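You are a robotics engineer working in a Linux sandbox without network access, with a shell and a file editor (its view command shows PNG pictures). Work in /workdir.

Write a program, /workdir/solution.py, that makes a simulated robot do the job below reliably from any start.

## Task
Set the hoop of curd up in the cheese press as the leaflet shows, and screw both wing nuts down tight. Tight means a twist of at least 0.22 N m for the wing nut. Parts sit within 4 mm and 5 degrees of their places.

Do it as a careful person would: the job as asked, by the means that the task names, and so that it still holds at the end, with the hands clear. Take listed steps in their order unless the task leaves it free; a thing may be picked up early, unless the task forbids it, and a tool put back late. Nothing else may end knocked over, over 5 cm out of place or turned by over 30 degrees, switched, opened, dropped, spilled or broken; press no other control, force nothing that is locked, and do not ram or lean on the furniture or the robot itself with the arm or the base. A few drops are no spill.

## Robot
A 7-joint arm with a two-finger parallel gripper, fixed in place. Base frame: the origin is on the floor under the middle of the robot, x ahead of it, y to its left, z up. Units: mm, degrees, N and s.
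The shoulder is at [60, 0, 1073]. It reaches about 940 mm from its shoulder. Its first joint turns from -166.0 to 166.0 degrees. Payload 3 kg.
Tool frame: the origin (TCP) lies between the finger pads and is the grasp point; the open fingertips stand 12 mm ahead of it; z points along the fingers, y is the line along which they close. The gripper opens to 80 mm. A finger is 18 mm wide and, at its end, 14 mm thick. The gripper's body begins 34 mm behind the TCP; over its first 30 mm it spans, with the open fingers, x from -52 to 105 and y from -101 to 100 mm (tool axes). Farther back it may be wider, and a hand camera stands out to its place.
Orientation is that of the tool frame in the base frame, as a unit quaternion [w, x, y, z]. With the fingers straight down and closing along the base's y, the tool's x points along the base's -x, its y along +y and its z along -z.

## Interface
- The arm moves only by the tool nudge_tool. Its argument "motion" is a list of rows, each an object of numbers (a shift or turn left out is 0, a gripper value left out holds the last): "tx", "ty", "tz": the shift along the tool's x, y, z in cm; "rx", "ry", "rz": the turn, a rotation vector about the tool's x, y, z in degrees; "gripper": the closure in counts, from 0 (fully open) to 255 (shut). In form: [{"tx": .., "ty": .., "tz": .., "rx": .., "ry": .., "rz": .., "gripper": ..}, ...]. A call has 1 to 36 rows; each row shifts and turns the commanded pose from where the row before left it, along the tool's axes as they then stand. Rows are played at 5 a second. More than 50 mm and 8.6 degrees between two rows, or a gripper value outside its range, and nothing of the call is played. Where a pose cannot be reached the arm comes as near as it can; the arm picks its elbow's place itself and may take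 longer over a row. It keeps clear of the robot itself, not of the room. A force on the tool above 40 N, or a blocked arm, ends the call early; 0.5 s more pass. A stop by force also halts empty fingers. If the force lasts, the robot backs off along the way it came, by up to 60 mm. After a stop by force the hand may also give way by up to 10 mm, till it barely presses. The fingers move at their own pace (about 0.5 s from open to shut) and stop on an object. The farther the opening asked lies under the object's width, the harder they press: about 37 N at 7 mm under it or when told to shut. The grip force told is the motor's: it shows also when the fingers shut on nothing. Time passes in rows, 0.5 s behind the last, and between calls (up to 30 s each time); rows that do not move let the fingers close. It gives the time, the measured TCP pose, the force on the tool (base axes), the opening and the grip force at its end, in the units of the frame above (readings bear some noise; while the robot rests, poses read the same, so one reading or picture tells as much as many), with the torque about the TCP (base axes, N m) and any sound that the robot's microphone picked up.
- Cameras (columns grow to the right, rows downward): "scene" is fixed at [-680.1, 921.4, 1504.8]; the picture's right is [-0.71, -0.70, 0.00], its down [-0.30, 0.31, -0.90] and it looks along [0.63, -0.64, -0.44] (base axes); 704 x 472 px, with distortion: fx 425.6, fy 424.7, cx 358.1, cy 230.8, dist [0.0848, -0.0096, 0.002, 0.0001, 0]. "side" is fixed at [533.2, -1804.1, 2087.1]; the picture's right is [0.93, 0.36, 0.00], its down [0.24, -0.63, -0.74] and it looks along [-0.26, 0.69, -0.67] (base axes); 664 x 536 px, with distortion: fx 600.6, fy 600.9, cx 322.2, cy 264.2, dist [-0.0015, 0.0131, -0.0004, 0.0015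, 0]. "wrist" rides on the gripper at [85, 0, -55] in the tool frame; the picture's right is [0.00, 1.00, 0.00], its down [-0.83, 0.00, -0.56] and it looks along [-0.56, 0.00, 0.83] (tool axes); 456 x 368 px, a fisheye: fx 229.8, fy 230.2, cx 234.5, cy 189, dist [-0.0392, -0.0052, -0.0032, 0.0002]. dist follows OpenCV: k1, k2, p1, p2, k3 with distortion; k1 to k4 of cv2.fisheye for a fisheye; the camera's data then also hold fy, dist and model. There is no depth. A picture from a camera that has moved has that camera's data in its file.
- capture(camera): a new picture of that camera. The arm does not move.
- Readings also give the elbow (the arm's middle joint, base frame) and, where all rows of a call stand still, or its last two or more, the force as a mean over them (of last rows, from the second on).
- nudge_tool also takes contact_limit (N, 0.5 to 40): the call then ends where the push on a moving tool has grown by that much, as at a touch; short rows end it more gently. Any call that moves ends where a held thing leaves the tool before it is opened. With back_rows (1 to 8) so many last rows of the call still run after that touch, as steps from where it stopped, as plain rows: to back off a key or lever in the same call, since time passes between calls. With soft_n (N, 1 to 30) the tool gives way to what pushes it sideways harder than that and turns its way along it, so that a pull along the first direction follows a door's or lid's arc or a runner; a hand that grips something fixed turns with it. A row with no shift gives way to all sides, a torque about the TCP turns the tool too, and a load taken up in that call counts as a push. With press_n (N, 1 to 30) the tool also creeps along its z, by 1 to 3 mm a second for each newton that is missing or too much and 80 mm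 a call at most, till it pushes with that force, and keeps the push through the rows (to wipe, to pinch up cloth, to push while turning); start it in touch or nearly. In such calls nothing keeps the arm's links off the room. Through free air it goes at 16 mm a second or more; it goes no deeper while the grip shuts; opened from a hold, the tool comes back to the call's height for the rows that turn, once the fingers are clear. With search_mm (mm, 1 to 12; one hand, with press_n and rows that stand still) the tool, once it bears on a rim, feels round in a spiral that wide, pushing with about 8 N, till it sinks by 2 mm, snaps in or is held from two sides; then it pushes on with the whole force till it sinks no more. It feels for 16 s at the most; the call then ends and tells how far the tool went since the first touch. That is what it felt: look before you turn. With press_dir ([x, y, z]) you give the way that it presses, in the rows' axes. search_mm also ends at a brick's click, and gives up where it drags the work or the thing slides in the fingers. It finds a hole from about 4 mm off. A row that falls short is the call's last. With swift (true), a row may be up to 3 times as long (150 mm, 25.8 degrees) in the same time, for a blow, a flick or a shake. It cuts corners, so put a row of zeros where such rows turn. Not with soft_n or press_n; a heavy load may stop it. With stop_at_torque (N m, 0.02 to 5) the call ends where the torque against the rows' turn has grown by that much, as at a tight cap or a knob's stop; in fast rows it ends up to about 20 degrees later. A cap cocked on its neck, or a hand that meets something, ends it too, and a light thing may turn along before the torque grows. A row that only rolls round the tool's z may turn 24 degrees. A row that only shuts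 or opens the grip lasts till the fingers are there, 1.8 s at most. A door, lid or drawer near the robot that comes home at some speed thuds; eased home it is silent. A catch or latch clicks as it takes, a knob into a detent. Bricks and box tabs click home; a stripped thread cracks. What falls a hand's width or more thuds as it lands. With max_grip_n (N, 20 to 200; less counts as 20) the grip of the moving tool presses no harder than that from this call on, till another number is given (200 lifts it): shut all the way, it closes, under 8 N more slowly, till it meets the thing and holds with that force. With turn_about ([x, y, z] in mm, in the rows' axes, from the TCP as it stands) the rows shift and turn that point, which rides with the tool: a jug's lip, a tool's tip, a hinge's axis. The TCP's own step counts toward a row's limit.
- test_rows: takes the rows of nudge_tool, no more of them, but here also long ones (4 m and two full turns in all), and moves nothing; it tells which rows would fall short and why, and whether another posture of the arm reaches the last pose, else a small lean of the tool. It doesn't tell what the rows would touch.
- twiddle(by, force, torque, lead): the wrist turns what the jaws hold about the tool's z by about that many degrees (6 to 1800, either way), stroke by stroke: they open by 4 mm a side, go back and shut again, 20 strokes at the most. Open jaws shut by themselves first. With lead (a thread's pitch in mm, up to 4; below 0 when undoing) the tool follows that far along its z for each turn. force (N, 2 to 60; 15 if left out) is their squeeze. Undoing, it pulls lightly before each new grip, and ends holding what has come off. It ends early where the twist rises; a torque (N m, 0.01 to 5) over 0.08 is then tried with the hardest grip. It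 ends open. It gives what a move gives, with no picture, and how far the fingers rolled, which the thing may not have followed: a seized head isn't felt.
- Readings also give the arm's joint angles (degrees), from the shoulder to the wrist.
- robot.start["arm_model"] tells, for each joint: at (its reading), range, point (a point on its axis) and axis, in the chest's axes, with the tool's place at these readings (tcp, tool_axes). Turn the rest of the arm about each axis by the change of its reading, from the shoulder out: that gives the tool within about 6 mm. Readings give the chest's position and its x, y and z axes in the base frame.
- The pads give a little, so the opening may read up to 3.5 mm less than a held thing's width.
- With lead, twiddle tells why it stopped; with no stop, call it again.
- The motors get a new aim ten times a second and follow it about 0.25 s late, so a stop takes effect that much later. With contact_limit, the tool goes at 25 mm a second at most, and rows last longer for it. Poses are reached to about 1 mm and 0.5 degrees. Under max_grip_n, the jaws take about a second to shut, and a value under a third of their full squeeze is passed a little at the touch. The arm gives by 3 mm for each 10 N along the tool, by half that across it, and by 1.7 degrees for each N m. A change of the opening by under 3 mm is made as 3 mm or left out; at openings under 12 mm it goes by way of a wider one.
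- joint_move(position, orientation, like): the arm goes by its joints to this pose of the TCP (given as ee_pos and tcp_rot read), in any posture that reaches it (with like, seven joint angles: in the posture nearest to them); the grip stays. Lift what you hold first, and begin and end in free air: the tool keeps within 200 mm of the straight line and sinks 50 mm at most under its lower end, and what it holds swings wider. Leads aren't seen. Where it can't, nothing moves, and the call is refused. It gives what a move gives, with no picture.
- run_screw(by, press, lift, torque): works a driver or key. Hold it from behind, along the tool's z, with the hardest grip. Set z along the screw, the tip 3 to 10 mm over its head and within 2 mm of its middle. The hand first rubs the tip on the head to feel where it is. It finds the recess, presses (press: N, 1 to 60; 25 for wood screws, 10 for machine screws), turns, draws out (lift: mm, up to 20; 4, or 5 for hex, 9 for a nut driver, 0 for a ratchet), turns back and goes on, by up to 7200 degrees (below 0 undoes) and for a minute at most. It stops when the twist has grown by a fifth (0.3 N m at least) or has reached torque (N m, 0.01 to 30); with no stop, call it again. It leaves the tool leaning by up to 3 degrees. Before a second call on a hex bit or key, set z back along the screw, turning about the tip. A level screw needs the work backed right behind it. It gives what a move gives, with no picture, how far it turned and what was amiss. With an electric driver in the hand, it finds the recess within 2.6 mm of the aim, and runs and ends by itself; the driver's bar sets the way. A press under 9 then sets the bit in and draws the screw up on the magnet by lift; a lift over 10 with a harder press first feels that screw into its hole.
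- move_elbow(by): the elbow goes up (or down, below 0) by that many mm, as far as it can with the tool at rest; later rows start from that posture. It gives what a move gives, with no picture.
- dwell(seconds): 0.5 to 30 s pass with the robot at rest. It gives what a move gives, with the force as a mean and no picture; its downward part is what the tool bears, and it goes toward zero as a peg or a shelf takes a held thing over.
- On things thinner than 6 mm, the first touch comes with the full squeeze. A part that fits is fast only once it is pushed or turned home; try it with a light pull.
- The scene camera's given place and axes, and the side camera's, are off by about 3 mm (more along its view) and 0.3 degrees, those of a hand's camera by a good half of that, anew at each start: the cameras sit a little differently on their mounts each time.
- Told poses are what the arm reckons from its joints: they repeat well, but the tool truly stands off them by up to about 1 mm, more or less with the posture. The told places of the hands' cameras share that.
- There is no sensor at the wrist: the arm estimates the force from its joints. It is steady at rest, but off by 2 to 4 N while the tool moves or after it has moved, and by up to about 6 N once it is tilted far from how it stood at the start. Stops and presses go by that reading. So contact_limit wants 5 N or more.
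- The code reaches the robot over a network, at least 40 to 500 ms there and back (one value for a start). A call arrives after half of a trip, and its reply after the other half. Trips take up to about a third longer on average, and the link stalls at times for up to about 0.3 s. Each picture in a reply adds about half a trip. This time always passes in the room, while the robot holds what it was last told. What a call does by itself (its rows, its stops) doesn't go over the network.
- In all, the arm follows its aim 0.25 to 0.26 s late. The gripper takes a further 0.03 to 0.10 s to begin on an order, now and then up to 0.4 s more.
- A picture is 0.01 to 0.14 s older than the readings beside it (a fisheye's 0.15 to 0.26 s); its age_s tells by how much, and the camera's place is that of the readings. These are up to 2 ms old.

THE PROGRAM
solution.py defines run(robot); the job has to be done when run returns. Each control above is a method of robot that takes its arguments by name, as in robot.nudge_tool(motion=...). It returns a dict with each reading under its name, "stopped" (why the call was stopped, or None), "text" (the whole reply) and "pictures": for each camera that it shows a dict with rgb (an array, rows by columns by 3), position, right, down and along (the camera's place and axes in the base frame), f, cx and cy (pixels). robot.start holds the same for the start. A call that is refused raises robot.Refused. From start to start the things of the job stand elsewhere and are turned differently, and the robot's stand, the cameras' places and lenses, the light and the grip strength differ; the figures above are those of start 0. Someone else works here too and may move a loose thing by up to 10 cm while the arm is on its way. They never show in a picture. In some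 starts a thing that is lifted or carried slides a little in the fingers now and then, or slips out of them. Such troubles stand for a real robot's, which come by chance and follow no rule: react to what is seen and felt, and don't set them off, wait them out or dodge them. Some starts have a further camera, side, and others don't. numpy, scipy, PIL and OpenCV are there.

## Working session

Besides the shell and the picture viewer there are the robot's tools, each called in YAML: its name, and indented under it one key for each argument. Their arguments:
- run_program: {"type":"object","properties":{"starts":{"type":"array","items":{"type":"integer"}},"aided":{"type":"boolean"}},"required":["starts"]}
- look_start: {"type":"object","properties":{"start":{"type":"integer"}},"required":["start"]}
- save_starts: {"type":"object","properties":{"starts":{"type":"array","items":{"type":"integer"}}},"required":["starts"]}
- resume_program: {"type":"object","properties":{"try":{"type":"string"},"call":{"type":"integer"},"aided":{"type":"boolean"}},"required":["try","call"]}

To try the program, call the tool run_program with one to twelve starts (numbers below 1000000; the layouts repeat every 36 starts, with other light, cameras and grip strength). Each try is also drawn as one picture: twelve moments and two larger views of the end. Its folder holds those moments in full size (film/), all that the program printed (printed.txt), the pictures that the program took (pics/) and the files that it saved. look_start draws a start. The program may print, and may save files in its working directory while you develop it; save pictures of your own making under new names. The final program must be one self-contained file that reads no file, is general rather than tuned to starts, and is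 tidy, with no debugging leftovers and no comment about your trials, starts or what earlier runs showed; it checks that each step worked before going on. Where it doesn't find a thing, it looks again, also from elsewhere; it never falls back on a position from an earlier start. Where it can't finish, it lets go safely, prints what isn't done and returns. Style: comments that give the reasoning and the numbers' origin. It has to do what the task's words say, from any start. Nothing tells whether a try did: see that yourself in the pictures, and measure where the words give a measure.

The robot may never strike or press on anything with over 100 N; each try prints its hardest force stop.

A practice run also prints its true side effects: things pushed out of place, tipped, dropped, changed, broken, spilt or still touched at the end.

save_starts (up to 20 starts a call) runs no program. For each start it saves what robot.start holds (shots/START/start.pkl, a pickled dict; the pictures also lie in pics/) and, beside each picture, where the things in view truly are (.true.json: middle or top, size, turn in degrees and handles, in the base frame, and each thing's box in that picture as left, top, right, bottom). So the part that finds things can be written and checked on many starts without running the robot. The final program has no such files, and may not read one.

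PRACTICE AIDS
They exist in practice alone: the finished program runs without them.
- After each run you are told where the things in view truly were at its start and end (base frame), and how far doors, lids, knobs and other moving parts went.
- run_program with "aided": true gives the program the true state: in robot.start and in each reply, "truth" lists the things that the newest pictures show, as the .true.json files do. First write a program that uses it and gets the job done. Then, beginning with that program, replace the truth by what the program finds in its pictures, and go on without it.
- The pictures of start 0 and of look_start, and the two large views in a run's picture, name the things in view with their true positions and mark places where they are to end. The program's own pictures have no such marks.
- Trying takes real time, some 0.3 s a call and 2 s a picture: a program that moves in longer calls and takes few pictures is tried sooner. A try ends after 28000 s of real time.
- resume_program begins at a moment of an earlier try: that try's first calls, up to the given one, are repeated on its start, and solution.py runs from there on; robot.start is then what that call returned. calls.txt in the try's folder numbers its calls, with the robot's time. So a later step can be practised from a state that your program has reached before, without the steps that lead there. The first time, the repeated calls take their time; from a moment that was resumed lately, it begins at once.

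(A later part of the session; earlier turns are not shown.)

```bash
        arm.line(arm.aim + Z * 40, mm=10)
        view = self.scene.look()
        self.scene.sight_press([view])
        return self.scene.sight_seated(view, nut)

    def start_nut(self, step, seat):
        """Run a nut that bears on a rod's end down to its collar. It is tightened when both are on."""
        arm, scene = self.arm, self.scene
        if angle(arm.tool.axis, -Z) < 3 and self.grip.width < 25 and norm(self.held.pose.p[:2]) < 2 and arm.q[6] < 10:
            nut, self.held = Thing(NUT, arm.tool @ self.held.pose), None
            scene.stack.append(nut)
        else:
            nut = self.let_go(seat)
            self.verify(step, nut)
            self.grip_nut(nut)
        try:
            # 2.5 turns sink it by 3.1 mm, which the camera can tell from not at all.
            for _ in range(3):
                self.wind(900, 22.5, 0.3)
                seen = self.leave_nut(nut)
                if seen < LIKELY:
                    raise Trouble("the nut has come off its rod")
                sunk = step[2] - (scene.base.pose.inv() @ nut.pose.p)[2]
                self.grip_nut(nut)
                if sunk > 1.5:
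                    self.wind(FREE_RUN - 900, 22.5, 0.3)
                    return self.leave_nut(nut)
            raise Trouble("the nut doesn't take the thread")
        except Trouble:
            scene.stack = [t for t in scene.stack if t is not nut]
            raise

    def tighten(self, nut):
        """Turn a nut slowly till the twist reads tight. Tells how far it was turned.

        The hub slips in the pads from 0.12 N m on, and after 42 degrees the wings bear on the fingers. The
        nut binds hard, and from 0.55 N m the press would turn on the mat; hence the small last steps."""
        arm, turned = self.arm, 0.0
        self.grip_nut(nut)
        while turned < 1500:
            stopped_at = self.wind(360, 2.0, 0.3)
            turned += 360 if stopped_at is None else stopped_at
            for _ in range(0 if stopped_at is None else 8):
                arm.rest()
                if arm.torque[2] >= TIGHT:
                    self.leave_nut(nut)
                    return turned
                arm.play(arm.roll(0.6, 0.6))
        self.leave_nut(nut)
        raise Trouble("a nut doesn't bind")

    # ------------------------------------------------------------ the whole

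    def free_hand(self):
        """After trouble: set down what is held, open the jaws and rise."""
        arm = self.arm
        for rest in (0, 90):
            for seat in self.scene.rests(self.held, rest) if False else (self.rests(self.held, rest) if self.held else ()):
                try:
                    if self.held:
                        self.scene.loose.append(self.let_go(self.set_down(None, seat)))
                except Trouble:
                    pass
        if not self.held:
            if 10 < arm.gap < 30 and arm.reply["grasp_force"] > 10:     # still on a nut's hub
                arm.jaws(58)
            arm.line(arm.aim + arm.aim.axis * -30, mm=5, contact_limit=TOUCH + 4)

    def attempt(self, name, action, *arguments):
        for tries_left in range(5, -1, -1):
            try:
                result = action(*arguments)
                self.done.append(name)
                return result
            except Trouble as trouble:
                print(f"{name}: {trouble}")
                self.free_hand()
                if self.held or not tries_left:
                    raise
                in_press = [t for t in self.scene.loose if t.pose.p[2] > self.scene.base.pose.p[2] + 20]
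                self.scene.survey()
                self.scene.loose += in_press

    def work(self):
        self.scene.begin()
        for step in STEPS:
            self.attempt(step[0].name, self.put_in, step)
        # The bar rocks on the block, so both nuts bind together. One that turned on a good way after
        # the other was tightened may have shifted the stack, so then the other is tried again.
        nuts = [t for t in self.scene.stack if t.kind is NUT][::-1]
        for i in range(4):
            if self.attempt("tightening", self.tighten, nuts[i % 2]) < 90 and i > 0:
                break

    def stand_clear(self):
        arm = self.arm
        if self.scene.base and not self.held:
            room, body = self.scene.room(), Body(arm.gap)
            plan = room.plan(arm.q, arm.aim, [room.hub(arm.aim, body) + Z * 30], body)
            if plan:
                arm.travel(plan[0])


def run(robot):
    job = Job(robot)
    try:
        job.work()
    except (Trouble, robot.Refused) as trouble:
        left = ([step[0].name for step in STEPS] + ["tightening"] * 2)[len(job.done):]
        print(f"Stopped: {trouble}. Not done: {', '.join(left)}.")
    try:
        job.stand_clear()
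    except (Trouble, robot.Refused) as trouble:
        print(f"The hand couldn't move away: {trouble}.")
E
sed -i 's/for seat in self.scene.rests(self.held, rest) if False else (self.rests(self.held, rest) if self.held else ()):/for seat in self.rests(self.held, rest) if self.held else ():/' src/80_job.py
cat > dev/fake.py <<'E'
# kinematic stand-in with the truth as vision: tests the planning on a layout.  fake.py N [N...]
from vis import *
class Fake:
    class Refused(Exception): pass
    def __init__(s,n):
        s.start=world.start(n); a=S.Arm(s); s.chain=a.chain; s.T=a.tool; s.q=a.q; s.gap=80; s.t=0; s.tq=0
    def rep(s,stop=None):
        x,y,z,w=S.Rotation.from_matrix(s.T.R).as_quat()
        return {'ee_pos':s.T.p,'tcp_rot':[w,x,y,z],'joint angles':s.q,'finger_gap':s.gap,'wrist_force':[0,0,0],'ft_torque':[0,0,.5],'stopped':stop,'text':'','time_s':round(s.t,1),'grasp_force':0}
    def nudge_tool(s,motion,**k):
        assert 0<len(motion)<=36
        for r in motion:
            p=np.array([r.get(c,0)*10 for c in('tx','ty','tz')]);v=np.array([r.get(c,0) for c in('rx','ry','rz')]); assert S.norm(p)<=50 and (S.norm(v)<=8.6 or S.norm(v[:2])<1e-6),(p,v)
            s.T=s.T@S.Pose(p,S.from_rotvec(v)); q=s.chain.follow(s.q,s.T); assert q is not None,('unreachable',s.q); s.q=q; s.t+=.2
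            if 'gripper' in r: s.gap=80*(1-r['gripper']/255) if r['gripper']<255 else s.width(); s.t+=.4
            if k.get('stop_at_torque') and abs(v[2])<3: return s.rep('torque')
        s.t+=.7
        return s.rep()
    def joint_move(s,position,orientation,like):
        s.q=np.array(like); s.T=s.chain.forward(s.q)[0]; s.t+=4; s.log.append('JM'); return s.rep()
    def dwell(s,seconds): s.t+=seconds; return s.rep()
def test(n):
    r=Fake(n); job=S.Job(r); sc=job.scene; b,P=world.layout(S,n); r.log=[]
    for t in P:
        if t.kind is S.NUT and t.tilt>50:
            m=t.middle; R=t.pose.R@S.turn(S.Z,-15); t.pose=S.Pose(m-R@t.kind.middle,R)
    def begin():
        sc.board=b; sc.base=[t for t in P if t.kind is S.BASE][0]; sc.finder=S.Finder.__new__(S.Finder); sc.finder.board=b
        assert len(sc.overview())==3; sc.loose=[t for t in P if t is not sc.base]
        for t in sc.loose:
            if t.tilt<1 or t.tilt>50: t.pose=sc.finder.lay(t.kind,t.pose.R if t.tilt>50 or t.kind in(S.NUT,S.BAR) else np.eye(3),t.middle).pose
    sc.begin=begin; sc.look=lambda:types.SimpleNamespace(tool=job.arm.tool); sc.relocate=lambda t,v:t; sc.sight_press=lambda *a:True
    sc.sight_held=lambda v,h:(S.Thing(h.kind,v.tool@h.pose),1); sc.sight_seated=lambda v,t:1
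    def fail(): raise SystemError
    sc.survey=fail; last=[0]; d0=job.decide
    def decide(*a):
        t0=time.time(); c=d0(*a); g=c[1][0]; last[0]=g.width; lean=S.angle(c[1][3].axis,-S.Z); dt=time.time()-t0
        tag=f"{c[0].kind.name.split()[-1][:4]}{'' if c[0].tilt<45 else '_L'}{'' if c[2].in_press else '>MAT'}:{lean:.0f}/{S.angle(g.tool.axis,-S.Z):.0f}"+(f'[{dt:.0f}s]' if dt>2.5 else '')
        if (lean>13 or dt>2.5 or not c[2].in_press) and tag not in r.log[-1:]: r.log.append(tag)
        return c
    job.decide=decide; r.width=lambda:last[0] if not any(t.kind is S.NUT and S.norm(t.pose.p-r.T.p)<30 for t in sc.stack) else 19
    t0=time.time(); res='ok'
    try: job.work(); job.stand_clear()
    except SystemError: res='FAILED'
    except AssertionError as e: res=f'ASSERT {e} {job.done[-1:]}'
    print(n,res,f'sim{r.t:.0f} cpu{time.time()-t0:.0f}',' '.join(r.log),flush=True)
for n in sys.argv[1:]: test(int(n))
E
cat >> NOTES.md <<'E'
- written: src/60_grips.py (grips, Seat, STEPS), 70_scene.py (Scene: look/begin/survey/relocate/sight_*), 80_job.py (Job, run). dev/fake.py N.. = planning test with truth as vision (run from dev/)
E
cd dev; export OMP_NUM_THREADS=1; timeout 500 python3 fake.py 0 2 11 2>&1 | tail -20
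```

```text
0 ok sim465 cpu44 spri:20/20[9s] spri:20/20 nut:0/0[5s]
2 ok sim502 cpu51 cup:0/0[8s] foll>MAT:44/50[3s] foll>MAT:44/50 spri_L:0/90[8s] JM
11 ASSERT ('unreachable', array([ -86.  ,    9.82,  109.97,  126.36,  -10.95,   57.5 , -200.82])) ['collar'] sim278 cpu117 spri:40/40[72s] spri:40/40[19s] spri:30/30 coll:0/0[7s] JM JM JM
```

```bash
cd /workdir && ls && wc -l src/*.py && cat dev/build.py && cat src/10_geometry.py src/20_parts.py
```

```text
dev
pics
runs
shots
solution.py
src
start0
view
  193 src/10_geometry.py
   82 src/20_parts.py
  183 src/30_arm.py
  170 src/40_room.py
  202 src/50_view.py
   94 src/55_fit.py
  156 src/58_find.py
   95 src/60_grips.py
  180 src/70_scene.py
  419 src/80_job.py
 1774 total
import sys,glob,pickle
"""build.py [extra files...] : concatenates src/*.py (+ extras) into solution.py"""
s=''.join(open(f).read() for f in sorted(glob.glob('/workdir/src/*.py')))
for f in sys.argv[1:]:
    t=open(f).read()
    if 'MODEL' in t and 'MODEL=' not in s: s+='\nMODEL='+repr(pickle.load(open('/workdir/shots/0/start.pkl','rb'))['arm_model'])+'\n'
    s+=t
open('/workdir/solution.py','w').write(s)
import copy
import functools
import itertools

import cv2
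import numpy as np
from scipy.spatial import cKDTree
from scipy.spatial.transform import Rotation

X, Y, Z = np.eye(3)


# ---------------------------------------------------------------- geometry

def unit(v):
    v = np.asarray(v, float)
    return v / (np.linalg.norm(v, axis=-1, keepdims=True) + 1e-12)


def norm(v):
    return float(np.linalg.norm(v))


def turn(axis, degrees):
    return Rotation.from_rotvec(unit(axis) * degrees, degrees=True).as_matrix()


def rotvec(R):
    return Rotation.from_matrix(R).as_rotvec(degrees=True)


def from_rotvec(v):
    return Rotation.from_rotvec(v, degrees=True).as_matrix()


def angle(a, b):
    return float(np.degrees(np.arccos(np.clip(unit(a) @ unit(b), -1, 1))))


def swing(a, b):
    """The smallest rotation that takes direction a to direction b."""
    axis = np.cross(a, b)
    if norm(axis) < 1e-9:
        axis = np.cross(a, X if abs(unit(a)[0]) < 0.9 else Y)
    return turn(axis, angle(a, b))


def heading(v):
    return float(np.degrees(np.arctan2(v[1], v[0])))


def level(v):
    return np.array([v[0], v[1], 0.0])


class Pose:
    """A place p and a rotation R; @ chains poses or maps points."""

    def __init__(self, p=(0, 0, 0), R=np.eye(3)):
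        self.p, self.R = np.array(p, float), np.array(R, float)

    def __matmul__(self, other):
        if isinstance(other, Pose):
            return Pose(self.R @ other.p + self.p, self.R @ other.R)
        return np.asarray(other, float) @ self.R.T + self.p

    def __add__(self, shift):
        return Pose(self.p + shift, self.R)

    def inv(self):
        return Pose(-self.R.T @ self.p, self.R.T)

    def moved(self, d):
        """Shifted by d[:3] and turned about its own origin by the rotation vector d[3:]."""
        return Pose(self.p + d[:3], from_rotvec(d[3:]) @ self.R)

    def toward(self, other, share):
        return self.moved(share * self.gap_to(other))

    def gap_to(self, other):
        return np.r_[other.p - self.p, rotvec(other.R @ self.R.T)]

    @property
    def axis(self):
        return self.R[:, 2]


class Solid:
    """A flat outline that is either spun about z (as r, z pairs) or given a thickness along z."""

    CELL = 0.25     # mm per cell of the outline's raster

    def __init__(self, outline, depth=None, at=Pose(), faint=()):
        self.outline, self.depth, self.at, self.faint = np.array(outline, float), depth, at, faint
        self.to_local = at.inv()
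        ahead = np.roll(self.outline, -1, 0)
        area = np.sum(self.outline[:, 0] * ahead[:, 1] - self.outline[:, 1] * ahead[:, 0])
        self.normals = unit((ahead - self.outline)[:, ::-1] * [1, -1]) * np.sign(area)
        low, high = self.outline.min(0), self.outline.max(0)
        self.origin = low - 2 * self.CELL
        cells = (self.outline - self.origin) / self.CELL
        self.raster = np.zeros(np.ceil(cells.max(0)[::-1]).astype(int) + 3, np.uint8)
        cv2.fillPoly(self.raster, [np.round(cells * 8).astype(np.int32)], 1, shift=3)
        if depth is None:
            self.low, self.high = np.array([-high[0], -high[0], low[1]]), np.array([high[0], high[0], high[1]])
        else:
            self.low, self.high = np.r_[low, depth[0]], np.r_[high, depth[1]]

    def contains(self, q):
        """For points in the solid's own axes."""
        flat = (np.hypot(q[..., 0], q[..., 1]), q[..., 2]) if self.depth is None else (q[..., 0], q[..., 1])
        i, j = (np.clip((flat[k] - self.origin[k]) / self.CELL + 0.5, 0, self.raster.shape[1 - k] - 1).astype(int)
                for k in (0, 1))
        return (self.raster[j, i] > 0) & (q[..., 2] >= self.low[2]) & (q[..., 2] <= self.high[2])

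    def hides(self, eye, points):
        """Which points the solid hides from the eye: their rays are sampled where they cross its box."""
        eye, points = self.to_local @ eye, self.to_local @ points
        ray = eye - points + 1e-9
        a, b = (self.low - points) / ray, (self.high - points) / ray
        length = np.linalg.norm(ray, axis=1)
        first = np.maximum(np.minimum(a, b).max(1), 1.0 / length)    # a point doesn't hide itself
        last = np.minimum(np.maximum(a, b).min(1), 1)
        hidden = first < last
        if hidden.any():
            steps = int(np.clip(((last - first) * length)[hidden].max() / 0.8, 4, 120))
            t = first[hidden, None] + (last - first)[hidden, None] * np.linspace(0, 1, steps)
            hidden[hidden] = self.contains(points[hidden, None] + t[..., None] * ray[hidden, None]).any(1)
        return hidden

    def skin(self, step):
        """Points spread over the surface, and their outward normals."""
        found = []
        for a, b, n in zip(self.outline, np.roll(self.outline, -1, 0), self.normals):
            for u, v in np.linspace(a, b, int(np.ceil(norm(b - a) / step)) + 1):
                if self.depth is not None:
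                    z = np.linspace(*self.depth, int(np.ceil(np.ptp(self.depth) / step)) + 1)
                    found.append(np.c_[u + 0 * z, v + 0 * z, z, np.tile([n[0], n[1], 0], (len(z), 1))])
                elif max(a[0], b[0]) > 0:
                    t = np.linspace(0, 2 * np.pi, max(8, int(6.3 * u / step)), endpoint=False)
                    c, s = np.cos(t), np.sin(t)
                    found.append(np.c_[u * c, u * s, v + 0 * t, n[0] * c, n[0] * s, n[1] + 0 * t])
        if self.depth is not None:
            grid = np.mgrid[self.low[0]:self.high[0]:step, self.low[1]:self.high[1]:step].reshape(2, -1).T + step / 2
            for z, side in zip(self.depth, (-1, 1)):
                face = np.c_[grid, np.tile([z, 0, 0, side], (len(grid), 1))]
                found.append(face[self.contains(face[:, :3])])
        found = np.vstack(found)
        return self.at @ found[:, :3], found[:, 3:] @ self.at.R.T

    def edges(self, eye, step):
        """Points on the rims and outlines that may show from the eye, with their tangents.

        The third array holds the same points a hair off the surface, for the test of what is hidden."""
        eye = self.to_local @ eye
        out, ahead, normals = self.outline, np.roll(self.outline, -1, 0), self.normals
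        corners = unit(normals + np.roll(normals, 1, 0))
        found = []

        def line(a, b, off):
            count = max(1, int(norm(b - a) / step))
            points = a + (b - a) * ((np.arange(count) + 0.5) / count)[:, None]
            found.append((points, np.tile(unit(b - a), (count, 1)), points + 0.5 * off))

        for k, (a, b, n, c) in enumerate(zip(out, ahead, normals, corners)):
            if self.depth is None:
                if a[0] > 0 and k not in self.faint:
                    t = np.linspace(0, 2 * np.pi, max(12, int(6.3 * a[0] / step)), endpoint=False)
                    radial = np.c_[np.cos(t), np.sin(t), 0 * t]
                    points = a[0] * radial + a[1] * Z
                    found.append((points, np.cross(Z, radial), points + 0.5 * (c[0] * radial + c[1] * Z)))
                if n[0] > 0.5:
                    # The outline of a cone runs where its normal is square to the line of sight.
                    cosine = (a[0] - n[1] * (eye[2] - a[1]) / n[0]) / (np.hypot(eye[0], eye[1]) + 1e-9)
                    for side in (-1, 1) if abs(cosine) < 1 else ():
                        t = np.arctan2(eye[1], eye[0]) + side * np.arccos(cosine)
                        radial = np.array([np.cos(t), np.sin(t), 0])
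                        line(a[0] * radial + a[1] * Z, b[0] * radial + b[1] * Z, radial)
            else:
                for z, side in zip(self.depth, (-1, 1)):
                    line(np.r_[a, z], np.r_[b, z], unit(np.r_[n, side]))
                if n @ normals[k - 1] < 0.3:
                    line(np.r_[a, self.depth[0]], np.r_[a, self.depth[1]], np.r_[c, 0])
        points, tangents, lifted = (np.vstack(column) for column in zip(*found))
        return self.at @ points, tangents @ self.at.R.T, self.at @ lifted


def box(x, y, z):
    return Solid([(x[0], y[0]), (x[1], y[0]), (x[1], y[1]), (x[0], y[1])], depth=z)


def tube(outer, inner, low, high, x=0.0, y=0.0, faint=()):
    return Solid([(inner, low), (outer, low), (outer, high), (inner, high)], at=Pose((x, y, 0)), faint=faint)


# ---------------------------------------------------------------- the parts
# Sizes in mm, measured by fitting these shapes to close pictures. Each part's origin is the
# middle of its underside as it sits in the press.

class Kind:
    """What all parts of one name share. rests lists how it may lie: its tilt about x, the turn
    about the vertical after which it looks the same again (0 for any), and its roll about its axis."""

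    def __init__(self, name, colour, solids, step=4.0, rests=((0, 0, 0),)):
        self.name, self.colour, self.solids, self.rests = name, colour, solids, rests
        self.pieces, normals = zip(*(s.skin(step) for s in solids))
        self.skin, self.normals = np.vstack(self.pieces), np.vstack(normals)
        self.low, self.high = self.skin.min(0), self.skin.max(0)
        self.radius, self.height = self.high[0], self.high[2]
        self.middle = (self.low + self.high) * Z / 2
        self.reach = np.linalg.norm(self.skin - self.middle, axis=1).max()


class Thing:
    def __init__(self, kind, pose):
        self.kind, self.pose = kind, pose

    @property
    def middle(self):
        return self.pose @ self.kind.middle

    @property
    def tilt(self):
        return angle(self.pose.axis, Z)

    def hides(self, eye, points):
        ray = points - eye
        along = np.clip(ray @ (self.middle - eye) / (ray ** 2).sum(1), 0, 1)
        near = np.linalg.norm(eye + along[:, None] * ray - self.middle, axis=1) < self.kind.reach
        if near.any():
            local = self.pose.inv()
            near[near] = np.any([s.hides(local @ eye, local @ points[near]) for s in self.kind.solids], 0)
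        return near


DECK = 24.5         # top of the press's wooden base
ROD_X = 82.0        # the rods stand this far from its middle
ROD_TOP = 220.0
BOARD_THICK = 12.0
PEGS = [(150, -35), (205, -35), (150, 25), (205, 25)]   # in the board's axes; the collars come on two
WING = [(10, 1.6), (23.3, 15.3), (22.3, 20.8), (18.8, 23.3), (11.4, 20.1), (7, 12.5)]

BASE = Kind("press base", "dark wood",
            [box((-104.9, 104.9), (-61.8, 61.8), (0, 22.8))]
            + [tube(3.9, 0, DECK + 6, ROD_TOP, x, faint=(1,)) for x in (-ROD_X, ROD_X)]
            + [tube(2.4, 0, DECK, DECK + 10, x, y) for x in (-41.8, 41.8) for y in (-41.8, 41.8)],
            step=5, rests=[(0, 180, 0)])
PAN = Kind("drip pan", "plain", [Solid([(0, 0), (53.7, 0), (57.3, 17), (54.4, 17), (50.9, 2.5), (0, 2.5)])], step=5)
CUP = Kind("drain cup", "blue", [Solid([(0, 0), (48.2, 0), (48.8, 28), (46, 28), (45.5, 3.2), (0, 3.2)])], step=5)
HOOP = Kind("hoop", "plain", [Solid([(0, 0), (44.5, 0), (44.5, 90), (42.4, 90), (42.4, 53.6), (0, 53.6)])], step=5)
FOLLOWER = Kind("follower", "light wood", [Solid([(0, 0), (40.6, 0), (40.6, 12.6), (12, 12.6), (12, 40), (0, 40)])])
BLOCK = Kind("pusher block", "dark wood", [Solid([(0, 16), (13, 16), (13, 0), (21.7, 0), (21.7, 36), (0, 36)])],
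             rests=[(0, 0, 0), (90, 360, 0), (180, 0, 0)])
BAR = Kind("cross bar", "dark wood",
           [box((-99.9, 99.9), (-14.9, 14.9), (0, 17.7))] + [tube(4.5, 0, 17.6, 17.7, x) for x in (-ROD_X, ROD_X)],
           rests=[(0, 180, 0)])
SPRING = Kind("spring", "red", [tube(8.7, 5.3, 0, 30)], step=3, rests=[(0, 0, 0), (90, 180, 0)])
COLLAR = Kind("collar", "brass", [tube(11.9, 4.8, 0, 8)], step=3, rests=[(0, 0, 0), (90, 180, 0)])
NUT = Kind("wing nut", "plain",
           [tube(10, 4.4, 0, 12)]
           + [Solid(np.multiply(WING, [side, 1]), depth=(-2, 2), at=Pose(R=turn(X, 90))) for side in (-1, 1)],
           step=3, rests=[(0, 180, 0), (90, 360, -15), (90, 360, 15)])
BOARD = Kind("board", "mat", [box((-329.8, 329.8), (-149.7, 149.7), (-BOARD_THICK, 0)), box((-322.1, 322.1), (-141.9, 141.9), (-0.1, 0))],
             step=8)
PEG_SET = Kind("pegs", "light wood", [tube(4, 0, 0, 18, x, y) for x, y in PEGS])
# The leaflet leans back behind the board. This slab is larger than it and stands a little before it.
LEAFLET = Kind("leaflet", "plain", [Solid([(-295, 0), (208, 0), (208, 340), (-295, 340)], depth=(-1, 0),
                                          at=Pose((0, 163, -BOARD_THICK), turn(X, 54)))], step=12)

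# A finger, from its pad's face outward, and a slightly larger shape for what it hides.
UPRIGHT = Pose(R=[[0, 0, 1], [1, 0, 0], [0, 1, 0]])
FINGER = Kind("finger", "plain", [Solid([(9.1, -4.8), (9.1, 9.6), (14.2, 9.6), (14.2, -4.8), (15.2, -4.9), (26.5, -22.2),
                                         (26.5, -35), (17.4, -35), (17.4, -22.2), (8.3, -4.9)], (-9.4, 9.4), UPRIGHT)])
FINGER_SHADE = Kind("finger", "plain", [Solid([(-0.3, -5), (-0.3, 12.5), (16, 12.5), (17, -3), (28, -20), (28, -35),
                                               (12, -35), (12, -20), (8, -5)], (-10, 10), UPRIGHT)])
```

```bash
cd /workdir && cat src/30_arm.py src/40_room.py
```

```text
# ---------------------------------------------------------------- the arm

OPEN = 80.0


class Trouble(Exception):
    """A step didn't go as meant; the caller looks again and decides."""


def spin(axis, degrees):
    """Rotations about x, y or z (0, 1, 2) for one angle or an array of them."""
    t = np.radians(degrees)
    R = np.zeros(np.shape(t) + (3, 3))
    i, j = (axis + 1) % 3, (axis + 2) % 3
    R[..., axis, axis], R[..., i, i], R[..., j, j], R[..., j, i], R[..., i, j] = 1, np.cos(t), np.cos(t), np.sin(t), -np.sin(t)
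    return R


class Chain:
    """The arm's kinematics, to foresee its reach and where its links will be.

    The links' lengths are those of arm_model, written for the arm stretched straight up."""

    UPPER, FORE, HAND = np.array([82.5, 0, 316]), np.array([-82.5, 0, 384]), np.array([-88, 0, 207])

    def __init__(self, start):
        model = start["arm_model"]
        self.shoulder = np.add(start["chest position"], model["point"][0])
        self.range = np.array(model["range"]) + [4, -4]
        # The elbow is straight at 27 degrees, and an arm that has passed that point doesn't come back.
        self.range[3, 0] = 36

    def forward(self, q):
        """The tool's pose, and a point on each joint's axis and that axis."""
        R, p, points, axes = np.eye(3), self.shoulder, np.empty((7, 3)), np.empty((7, 3))
        for i, link in enumerate((None, None, self.UPPER, self.FORE, None, self.HAND, None)):
            points[i], axes[i] = p, R[:, 2 - i % 2]
            R = R @ spin(2 - i % 2, q[i])
            p = p if link is None else p + R @ link
        return Pose(p, R), points, axes

    def allowed(self, q):
        return np.all((q > self.range[:, 0]) & (q < self.range[:, 1]), axis=-1)

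    def postures(self, tool):
        """Elbow-up joint angles for a pose, in closed form for every 6 degrees of the last joint."""
        q7 = np.arange(self.range[6, 0] + 3, self.range[6, 1], 6.0)
        V = tool.R @ spin(2, -q7)
        e = np.einsum("nij,ni->nj", V, self.shoulder - tool.p + V @ self.HAND)    # wrist to shoulder
        a, b = norm(self.UPPER), norm(self.FORE)
        with np.errstate(invalid="ignore"):
            q4 = angle(self.UPPER, self.FORE) + np.degrees(np.arccos(((e ** 2).sum(1) - a * a - b * b) / (2 * a * b)))
            d = -self.FORE - spin(1, -q4) @ self.UPPER      # the same line in the forearm's axes
            q6 = np.degrees(np.arctan2(e[:, 0], -e[:, 2]) - np.arccos(-d[:, 2] / np.hypot(e[:, 0], e[:, 2])))
        f = np.einsum("nij,nj->ni", spin(1, q6), e)
        q5 = (np.degrees(np.arctan2(d[:, 1], d[:, 0]) - np.arctan2(f[:, 1], f[:, 0])) + 180) % 360 - 180
        U = V @ spin(1, -q6) @ spin(2, -q5) @ spin(1, -q4)
        side = np.sign(-U[:, 2, 0])
        q123 = np.degrees([np.arctan2(side * U[:, 1, 2], side * U[:, 0, 2]), side * np.arccos(np.clip(U[:, 2, 2], -1, 1)),
                           np.arctan2(side * U[:, 2, 1], -side * U[:, 2, 0])])
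        q = np.c_[q123.T, q4, q5, q6, q7]
        return q[self.allowed(q) & (np.abs(q[:, 2]) < 75) & (np.abs(q[:, 4]) < 130)]

    def follow(self, q, goal):
        """Joints for a pose near that of q, by least joint motion as the arm itself does; None if out of range."""
        for _ in range(8):
            tool, points, axes = self.forward(q)
            gap = tool.gap_to(goal)
            if np.abs(gap).max() < 0.3:
                return q if self.allowed(q) else None
            jacobian = np.vstack([np.radians(np.cross(axes, tool.p - points).T), axes.T])
            step = jacobian.T @ np.linalg.solve(jacobian @ jacobian.T + 1e-4 * np.eye(6), gap)
            q = q + step * min(1, 20 / np.abs(step).max())
        return None

    def stretch(self, tool):
        """How near the wrist can be to the shoulder for this pose."""
        line = self.shoulder - (tool.p - self.HAND[2] * tool.axis)
        along = line @ tool.axis
        return np.hypot(along, norm(line - along * tool.axis) + self.HAND[0])

    def reaches(self, tool):
        return self.stretch(tool) < 717     # the span of the arm with the elbow at its limit

    def balls(self, q):
        """Balls that cover the forearm and the wrist, which bulges 130 mm to one side."""
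        _, points, axes = self.forward(q)
        wrist, fore, side, roll = points[4], axes[4], axes[5], axes[6]
        head = points[6] - self.HAND[2] * roll
        centres = [wrist, wrist + 40 * side, wrist + 80 * side, wrist + 85 * side - 55 * fore,
                   wrist + 80 * side - 110 * fore, wrist + 55 * side - 165 * fore, wrist - 220 * fore,
                   wrist - 290 * fore, (wrist + head) / 2, head - 30 * roll, head + 15 * roll, head + 55 * roll]
        return np.array(centres), np.array([56, 60, 55, 45, 42, 48, 62, 62, 54, 52, 50, 48])


def between(a, b, way=0, mm=45.0, degrees=8.0, ease=False):
    """Poses from a to b. The turn is split into one about the vertical and a tilt, so that what
    hangs level stays level; way adds a whole turn to go round the other side."""
    x, y, z, w = Rotation.from_matrix(b.R @ a.R.T).as_quat(canonical=True)
    yaw = 2 * np.degrees(np.arctan2(z, w))
    tilt = rotvec(turn(Z, -yaw) @ b.R @ a.R.T)
    yaw -= 360 * np.sign(yaw) * way
    count = max(1, int(np.ceil(max(norm(b.p - a.p) / mm, np.hypot(yaw, norm(tilt)) / degrees))))
    steps = np.ones(count)
    if ease and count > 1:
        steps = np.r_[0.5, steps[1:], 0.5]
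    return [Pose(a.p + s * (b.p - a.p), turn(Z, s * yaw) @ from_rotvec(s * tilt) @ a.R)
            for s in np.cumsum(steps) / steps.sum()]


class Arm:
    """Turns poses into rows and keeps the newest readings."""

    def __init__(self, robot):
        self.robot, self.chain = robot, Chain(robot.start)
        self.read(robot.start)
        self.aim = self.tool    # rows count from the commanded pose, which the arm misses by up to 1 mm

    def read(self, reply):
        w, x, y, z = reply["tcp_rot"]
        self.tool = Pose(reply["ee_pos"], Rotation.from_quat([x, y, z, w]).as_matrix())
        self.q, self.gap = np.array(reply["joint angles"]), reply["finger_gap"]
        self.force, self.torque = np.array(reply["wrist_force"]), np.array(reply["ft_torque"])
        self.stopped, self.reply = reply["stopped"], reply

    def play(self, poses, **options):
        """Go through the poses; a number among them is an opening for the jaws. True if nothing stopped the arm."""
        for first in range(0, len(poses), 36):
            rows = []
            for pose in poses[first:first + 36]:
                if not isinstance(pose, Pose):
                    rows.append({"gripper": int(round(255 * (1 - np.clip(pose, 0, OPEN) / OPEN)))})
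                    continue
                step = self.aim.inv() @ pose
                rows.append(dict(zip(("tx", "ty", "tz", "rx", "ry", "rz"), np.r_[step.p / 10, rotvec(step.R)].tolist())))
                self.aim = pose
            self.read(self.robot.nudge_tool(motion=rows, **options))
            miss = self.tool.gap_to(self.aim)
            if self.stopped or "press_n" in options or norm(miss[:3]) > 12 or norm(miss[3:]) > 6:
                self.aim = self.tool
                return not self.stopped and "press_n" in options
        return True

    def line(self, goal, mm=20.0, degrees=8.0, **options):
        return self.play(between(self.aim, goal, mm=mm, degrees=degrees, ease=True), **options)

    def travel(self, steps):
        """Carry out a plan of Room.plan."""
        for step in steps:
            if isinstance(step, list):
                done = self.play(step)
            else:
                goal = self.chain.forward(step)[0]
                x, y, z, w = Rotation.from_matrix(goal.R).as_quat().tolist()
                try:
                    self.read(self.robot.joint_move(position=goal.p.tolist(), orientation=[w, x, y, z], like=step.tolist()))
                except self.robot.Refused as refusal:
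                    raise Trouble(f"no change of posture: {refusal}") from None
                done = not self.stopped
                self.aim = goal if done else self.tool
            if not done:
                raise Trouble(f"stopped on the way: {self.stopped or 'out of reach'}")

    def settle(self, goal, mm=0.35, degrees=0.35):
        """The joints stick within about a millimetre of their aim: shift the aim till the reading fits."""
        for _ in range(5):
            miss = self.tool.gap_to(goal)
            if norm(miss[:2]) < mm and abs(miss[2]) < 2 * mm and norm(miss[3:]) < degrees:
                break
            self.line(self.aim.moved(0.8 * miss))

    def jaws(self, gap):
        self.play([gap])

    def roll(self, degrees, step, sink=0.0):
        """Poses that roll the tool about its own z from its aim, and sink it along that."""
        count = int(np.ceil(abs(degrees) / step))
        return [self.aim @ Pose(Z * sink * i / count, spin(2, degrees * i / count)) for i in range(1, count + 1)]

    def rest(self, seconds=0.5):
        self.read(self.robot.dwell(seconds=seconds))


# ---------------------------------------------------------------- keeping clear

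CAMERA = Pose((85, 0, -55), turn(Y, -34.2))


def hand_boxes(gap):
    """(frame, low, high, margin) of the boxes that cover the hand, in the tool's axes."""
    boxes = [(Pose(), (-23, -102, -70), (23, 102, -34), 3.0),        # body, slim toward the fingers
             (Pose(), (-33, -104, -150), (33, 104, -70), 4.0),
             (Pose(), (-52, -18, -88), (-20, 18, -45), 3.0),         # the box on its back
             (Pose(), (20, -8, -110), (90, 8, -68), 3.0),            # camera stalk
             (CAMERA, (-15, -16, -30), (15, 16, 1), 4.0)]
    for inner, outer, top, bottom in ((0, 14.5, -5, 12), (4, 21, -15, -5), (9, 26.5, -35, -15)):
        a, b = gap / 2 + inner, gap / 2 + outer
        boxes += [(Pose(), (-9.5, a, top), (9.5, b, bottom), 0.5), (Pose(), (-9.5, -b, top), (9.5, -a, bottom), 0.5)]
    return boxes


class Body:
    """The hand at one opening, with what it holds."""

    def __init__(self, gap, held=None):
        boxes = hand_boxes(gap)
        self.frames = np.array([b[0].R for b in boxes])
        self.centres = np.array([b[0] @ (np.add(b[1], b[2]) / 2) for b in boxes])
        self.halves = np.array([np.subtract(b[2], b[1]) / 2 for b in boxes])
        self.margins = np.array([b[3] for b in boxes])
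        self.corners = np.array([b[0] @ list(itertools.product(*zip(b[1], b[2]))) for b in boxes])
        self.load = None if held is None else held.pose @ held.kind.skin[::3]
        self.low, self.high = self.corners.min((0, 1)) - 25, self.corners.max((0, 1)) + 25


class Room:
    """What the arm has to keep clear of, as a cloud of points over a table and a board."""

    def __init__(self, chain, board, things):
        self.chain, self.to_board, self.top = chain, board.pose.inv(), board.pose.p[2]
        rim = BOARD.skin[(BOARD.skin[:, 2] == 0) & (BOARD.normals[:, 2] == 0)]
        self.cloud = np.vstack([board.pose @ np.vstack([rim, PEG_SET.skin, LEAFLET.skin])]
                               + [t.pose @ t.kind.skin for t in things])
        self.tree = cKDTree(self.cloud)

    def floor(self, points):
        """Height of the board or the table under the points."""
        q = self.to_board @ points
        return self.top - BOARD_THICK * ((np.abs(q[..., 0]) > 330) | (np.abs(q[..., 1]) > 150))

    def hand_room(self, tool, body):
        """Least distance from the hand and its load to anything, less each piece's margin; 25 at most."""
        corners = tool @ body.corners
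        room = min(25.0, ((corners[..., 2] - self.floor(corners)).min(1) - body.margins).min())
        near = (self.cloud - tool.p) @ tool.R
        near = near[((near > body.low) & (near < body.high)).all(1)]
        if len(near) and room > 0:
            out = np.abs((near - body.centres[:, None]) @ body.frames) - body.halves[:, None]
            distance = np.sqrt((np.maximum(out, 0) ** 2).sum(2)) + np.minimum(out.max(2), 0)
            room = min(room, (distance.min(1) - body.margins).min())
        if body.load is not None and room > 0:
            load = tool @ body.load
            room = min(room, (load[:, 2] - self.floor(load)).min(),
                       self.tree.query(load, distance_upper_bound=30)[0].min() - 3)
        return room

    def arm_room(self, q):
        """As hand_room, for the links. Their place is foreseen to about 8 mm."""
        centres, radii = self.chain.balls(q)
        return (np.minimum(self.tree.query(centres, distance_upper_bound=120)[0], centres[:, 2] - self.top) - radii).min() - 8

    def trace(self, q, poses):
        """The joints at the end of the poses, or None if one is out of reach or a link would touch."""
        for pose in poses:
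            last, q = q, self.chain.follow(q, pose)
            if q is None or np.abs(q - last).max() > 45 or self.arm_room(q) < 0:
                return None
        return q

    def rise(self, pose, z):
        """Corners that lead up to height z, drawing in toward the shoulder if the arm is stretched."""
        up = top = pose + Z * max(0, z - pose.p[2])
        while self.chain.stretch(top) > max(708, self.chain.stretch(pose)):
            top = top + 10 * unit(level(self.chain.shoulder - top.p))
        return [top] if top is up else [pose.toward(up, 0.5), top]

    def routes(self, a, b):
        """Lists of corner poses from a to b, the shortest first: over the top, or round the press's front."""
        def in_front(pose):
            return pose + self.to_board.R[1] * min(0, -130 - (self.to_board @ pose.p)[1])

        ways = [[b]]
        for z in self.top + np.array([90, 130, 180, 240, 270, 310, 360, 420]):
            up, down = self.rise(a, z), self.rise(b, z)[::-1] + [b]
            out, back = in_front(up[-1]), in_front(down[0])
            via = self.to_board.inv() @ (0, -200, z - self.top)
            ways += [up + middle + down for middle in ([], [out], [back], [out, back], [Pose(via, a.R), Pose(via, b.R)])]
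        lengths = [sum(norm(v.p - u.p) + 10 for u, v in zip([a] + way, way)) for way in ways]
        return [ways[i] for i in np.argsort(lengths)]

    def route(self, q, a, b, body, spare=10.0):
        """Poses that lead from a to b with room to spare, and the joints there; or None."""
        at_a, at_b = (min(spare, self.hand_room(end, body) - 0.5) for end in (a, b))
        if at_b < 0:
            return None

        def free(pose):
            need = min(spare, at_a + 0.1 * max(0, norm(pose.p - a.p) - 60), at_b + 0.1 * max(0, norm(pose.p - b.p) - 60))
            return self.chain.reaches(pose) and self.hand_room(pose, body) >= need

        failed = 0
        for corners in self.routes(a, b):
            legs = [(u, v) for u, v in zip([a] + corners, corners) if norm(u.gap_to(v)) > 0.01]
            for way in (0, 1):
                ways = [way * (norm(u.gap_to(v)[3:]) > 20) for u, v in legs]
                if way and not any(ways):
                    continue
                poses = [p for (u, v), w in zip(legs, ways) for p in between(u, v, w, ease=True)]
                roll = q[6] + sum(rotvec(u.R.T @ v.R)[2] for u, v in zip([a] + poses, poses)) \
                    + heading(b.p - self.chain.shoulder) - heading(a.p - self.chain.shoulder)
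                if not self.chain.range[6, 0] - 40 < roll < self.chain.range[6, 1] + 40:
                    continue
                fine = [p for u, v in zip([a] + poses, poses) for p in (u.toward(v, 0.33), u.toward(v, 0.67), v)]
                if all(map(free, fine[::7])) and all(map(free, fine)):
                    end = self.trace(q, poses)
                    if end is not None:
                        return poses, end
                    failed += 1
                    if failed > 14:
                        return None
        return None

    def posture(self, tool):
        """The joint angles that suit a pose best and their cost, or None."""
        limits = self.chain.range
        costs = [(0.06 * abs(q[2]) - 0.4 * min(room, 15) + 0.15 * max(0, 20 - np.minimum(q - limits[:, 0], limits[:, 1] - q).min()), q)
                 for q in self.chain.postures(tool) for room in [self.arm_room(q)] if room > 0]
        return min(costs, key=lambda c: c[0], default=None)

    def hub(self, pose, body):
        """An upright pose in free air before the press, with fingers and load 60 mm over the rods, turned like pose."""
        x = np.clip((self.to_board @ pose.p)[0], -120, 120)
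        hang = 12 if body.load is None else max(12, body.load[:, 2].max())
        return Pose(self.to_board.inv() @ (x, -150, ROD_TOP + 60 + hang), swing(pose.axis, -Z) @ pose.R)

    def plan(self, q, start, legs, body, repose=False):
        """How to get to legs[0] such that the straight moves through the other legs work too.

        Returns a list of steps (lists of poses, or joint angles to swing to) and the joints at the last
        leg; or None. The arm's own choice of elbow is tried first, then a change of posture at the hub."""
        onward = [p for u, v in zip(legs, legs[1:]) for p in between(u, v, mm=20)]
        direct = self.route(q, start, legs[0], body)
        end = direct and self.trace(direct[1], onward)
        if end is not None and (abs(end[2]) < 45 or body.load is not None):
            return [direct[0]], end
        best = self.posture(legs[-1]) if body.load is None or repose else None
        q_there = best and self.trace(best[1], ([legs[0]] + onward)[::-1])
        back = q_there is not None and self.route(q_there, legs[0], self.hub(legs[0], body), body)
        out = back and self.route(q, start, self.hub(start, body), body)
        if out:
            return [out[0], back[1], back[0][-2::-1] + [legs[0]]], best[1]
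        return None if end is None else ([direct[0]], end)

    def clear(self, legs, body):
        """The hand's least room on the straight moves through the legs; below 0 if it touches or is out of reach."""
        room = 25.0
        for pose in [legs[0]] + [p for u, v in zip(legs, legs[1:]) for p in between(u, v, mm=12)]:
            room = min(room, self.hand_room(pose, body)) if self.chain.reaches(pose) else -1.0
            if room < 0:
                break
        return room
```

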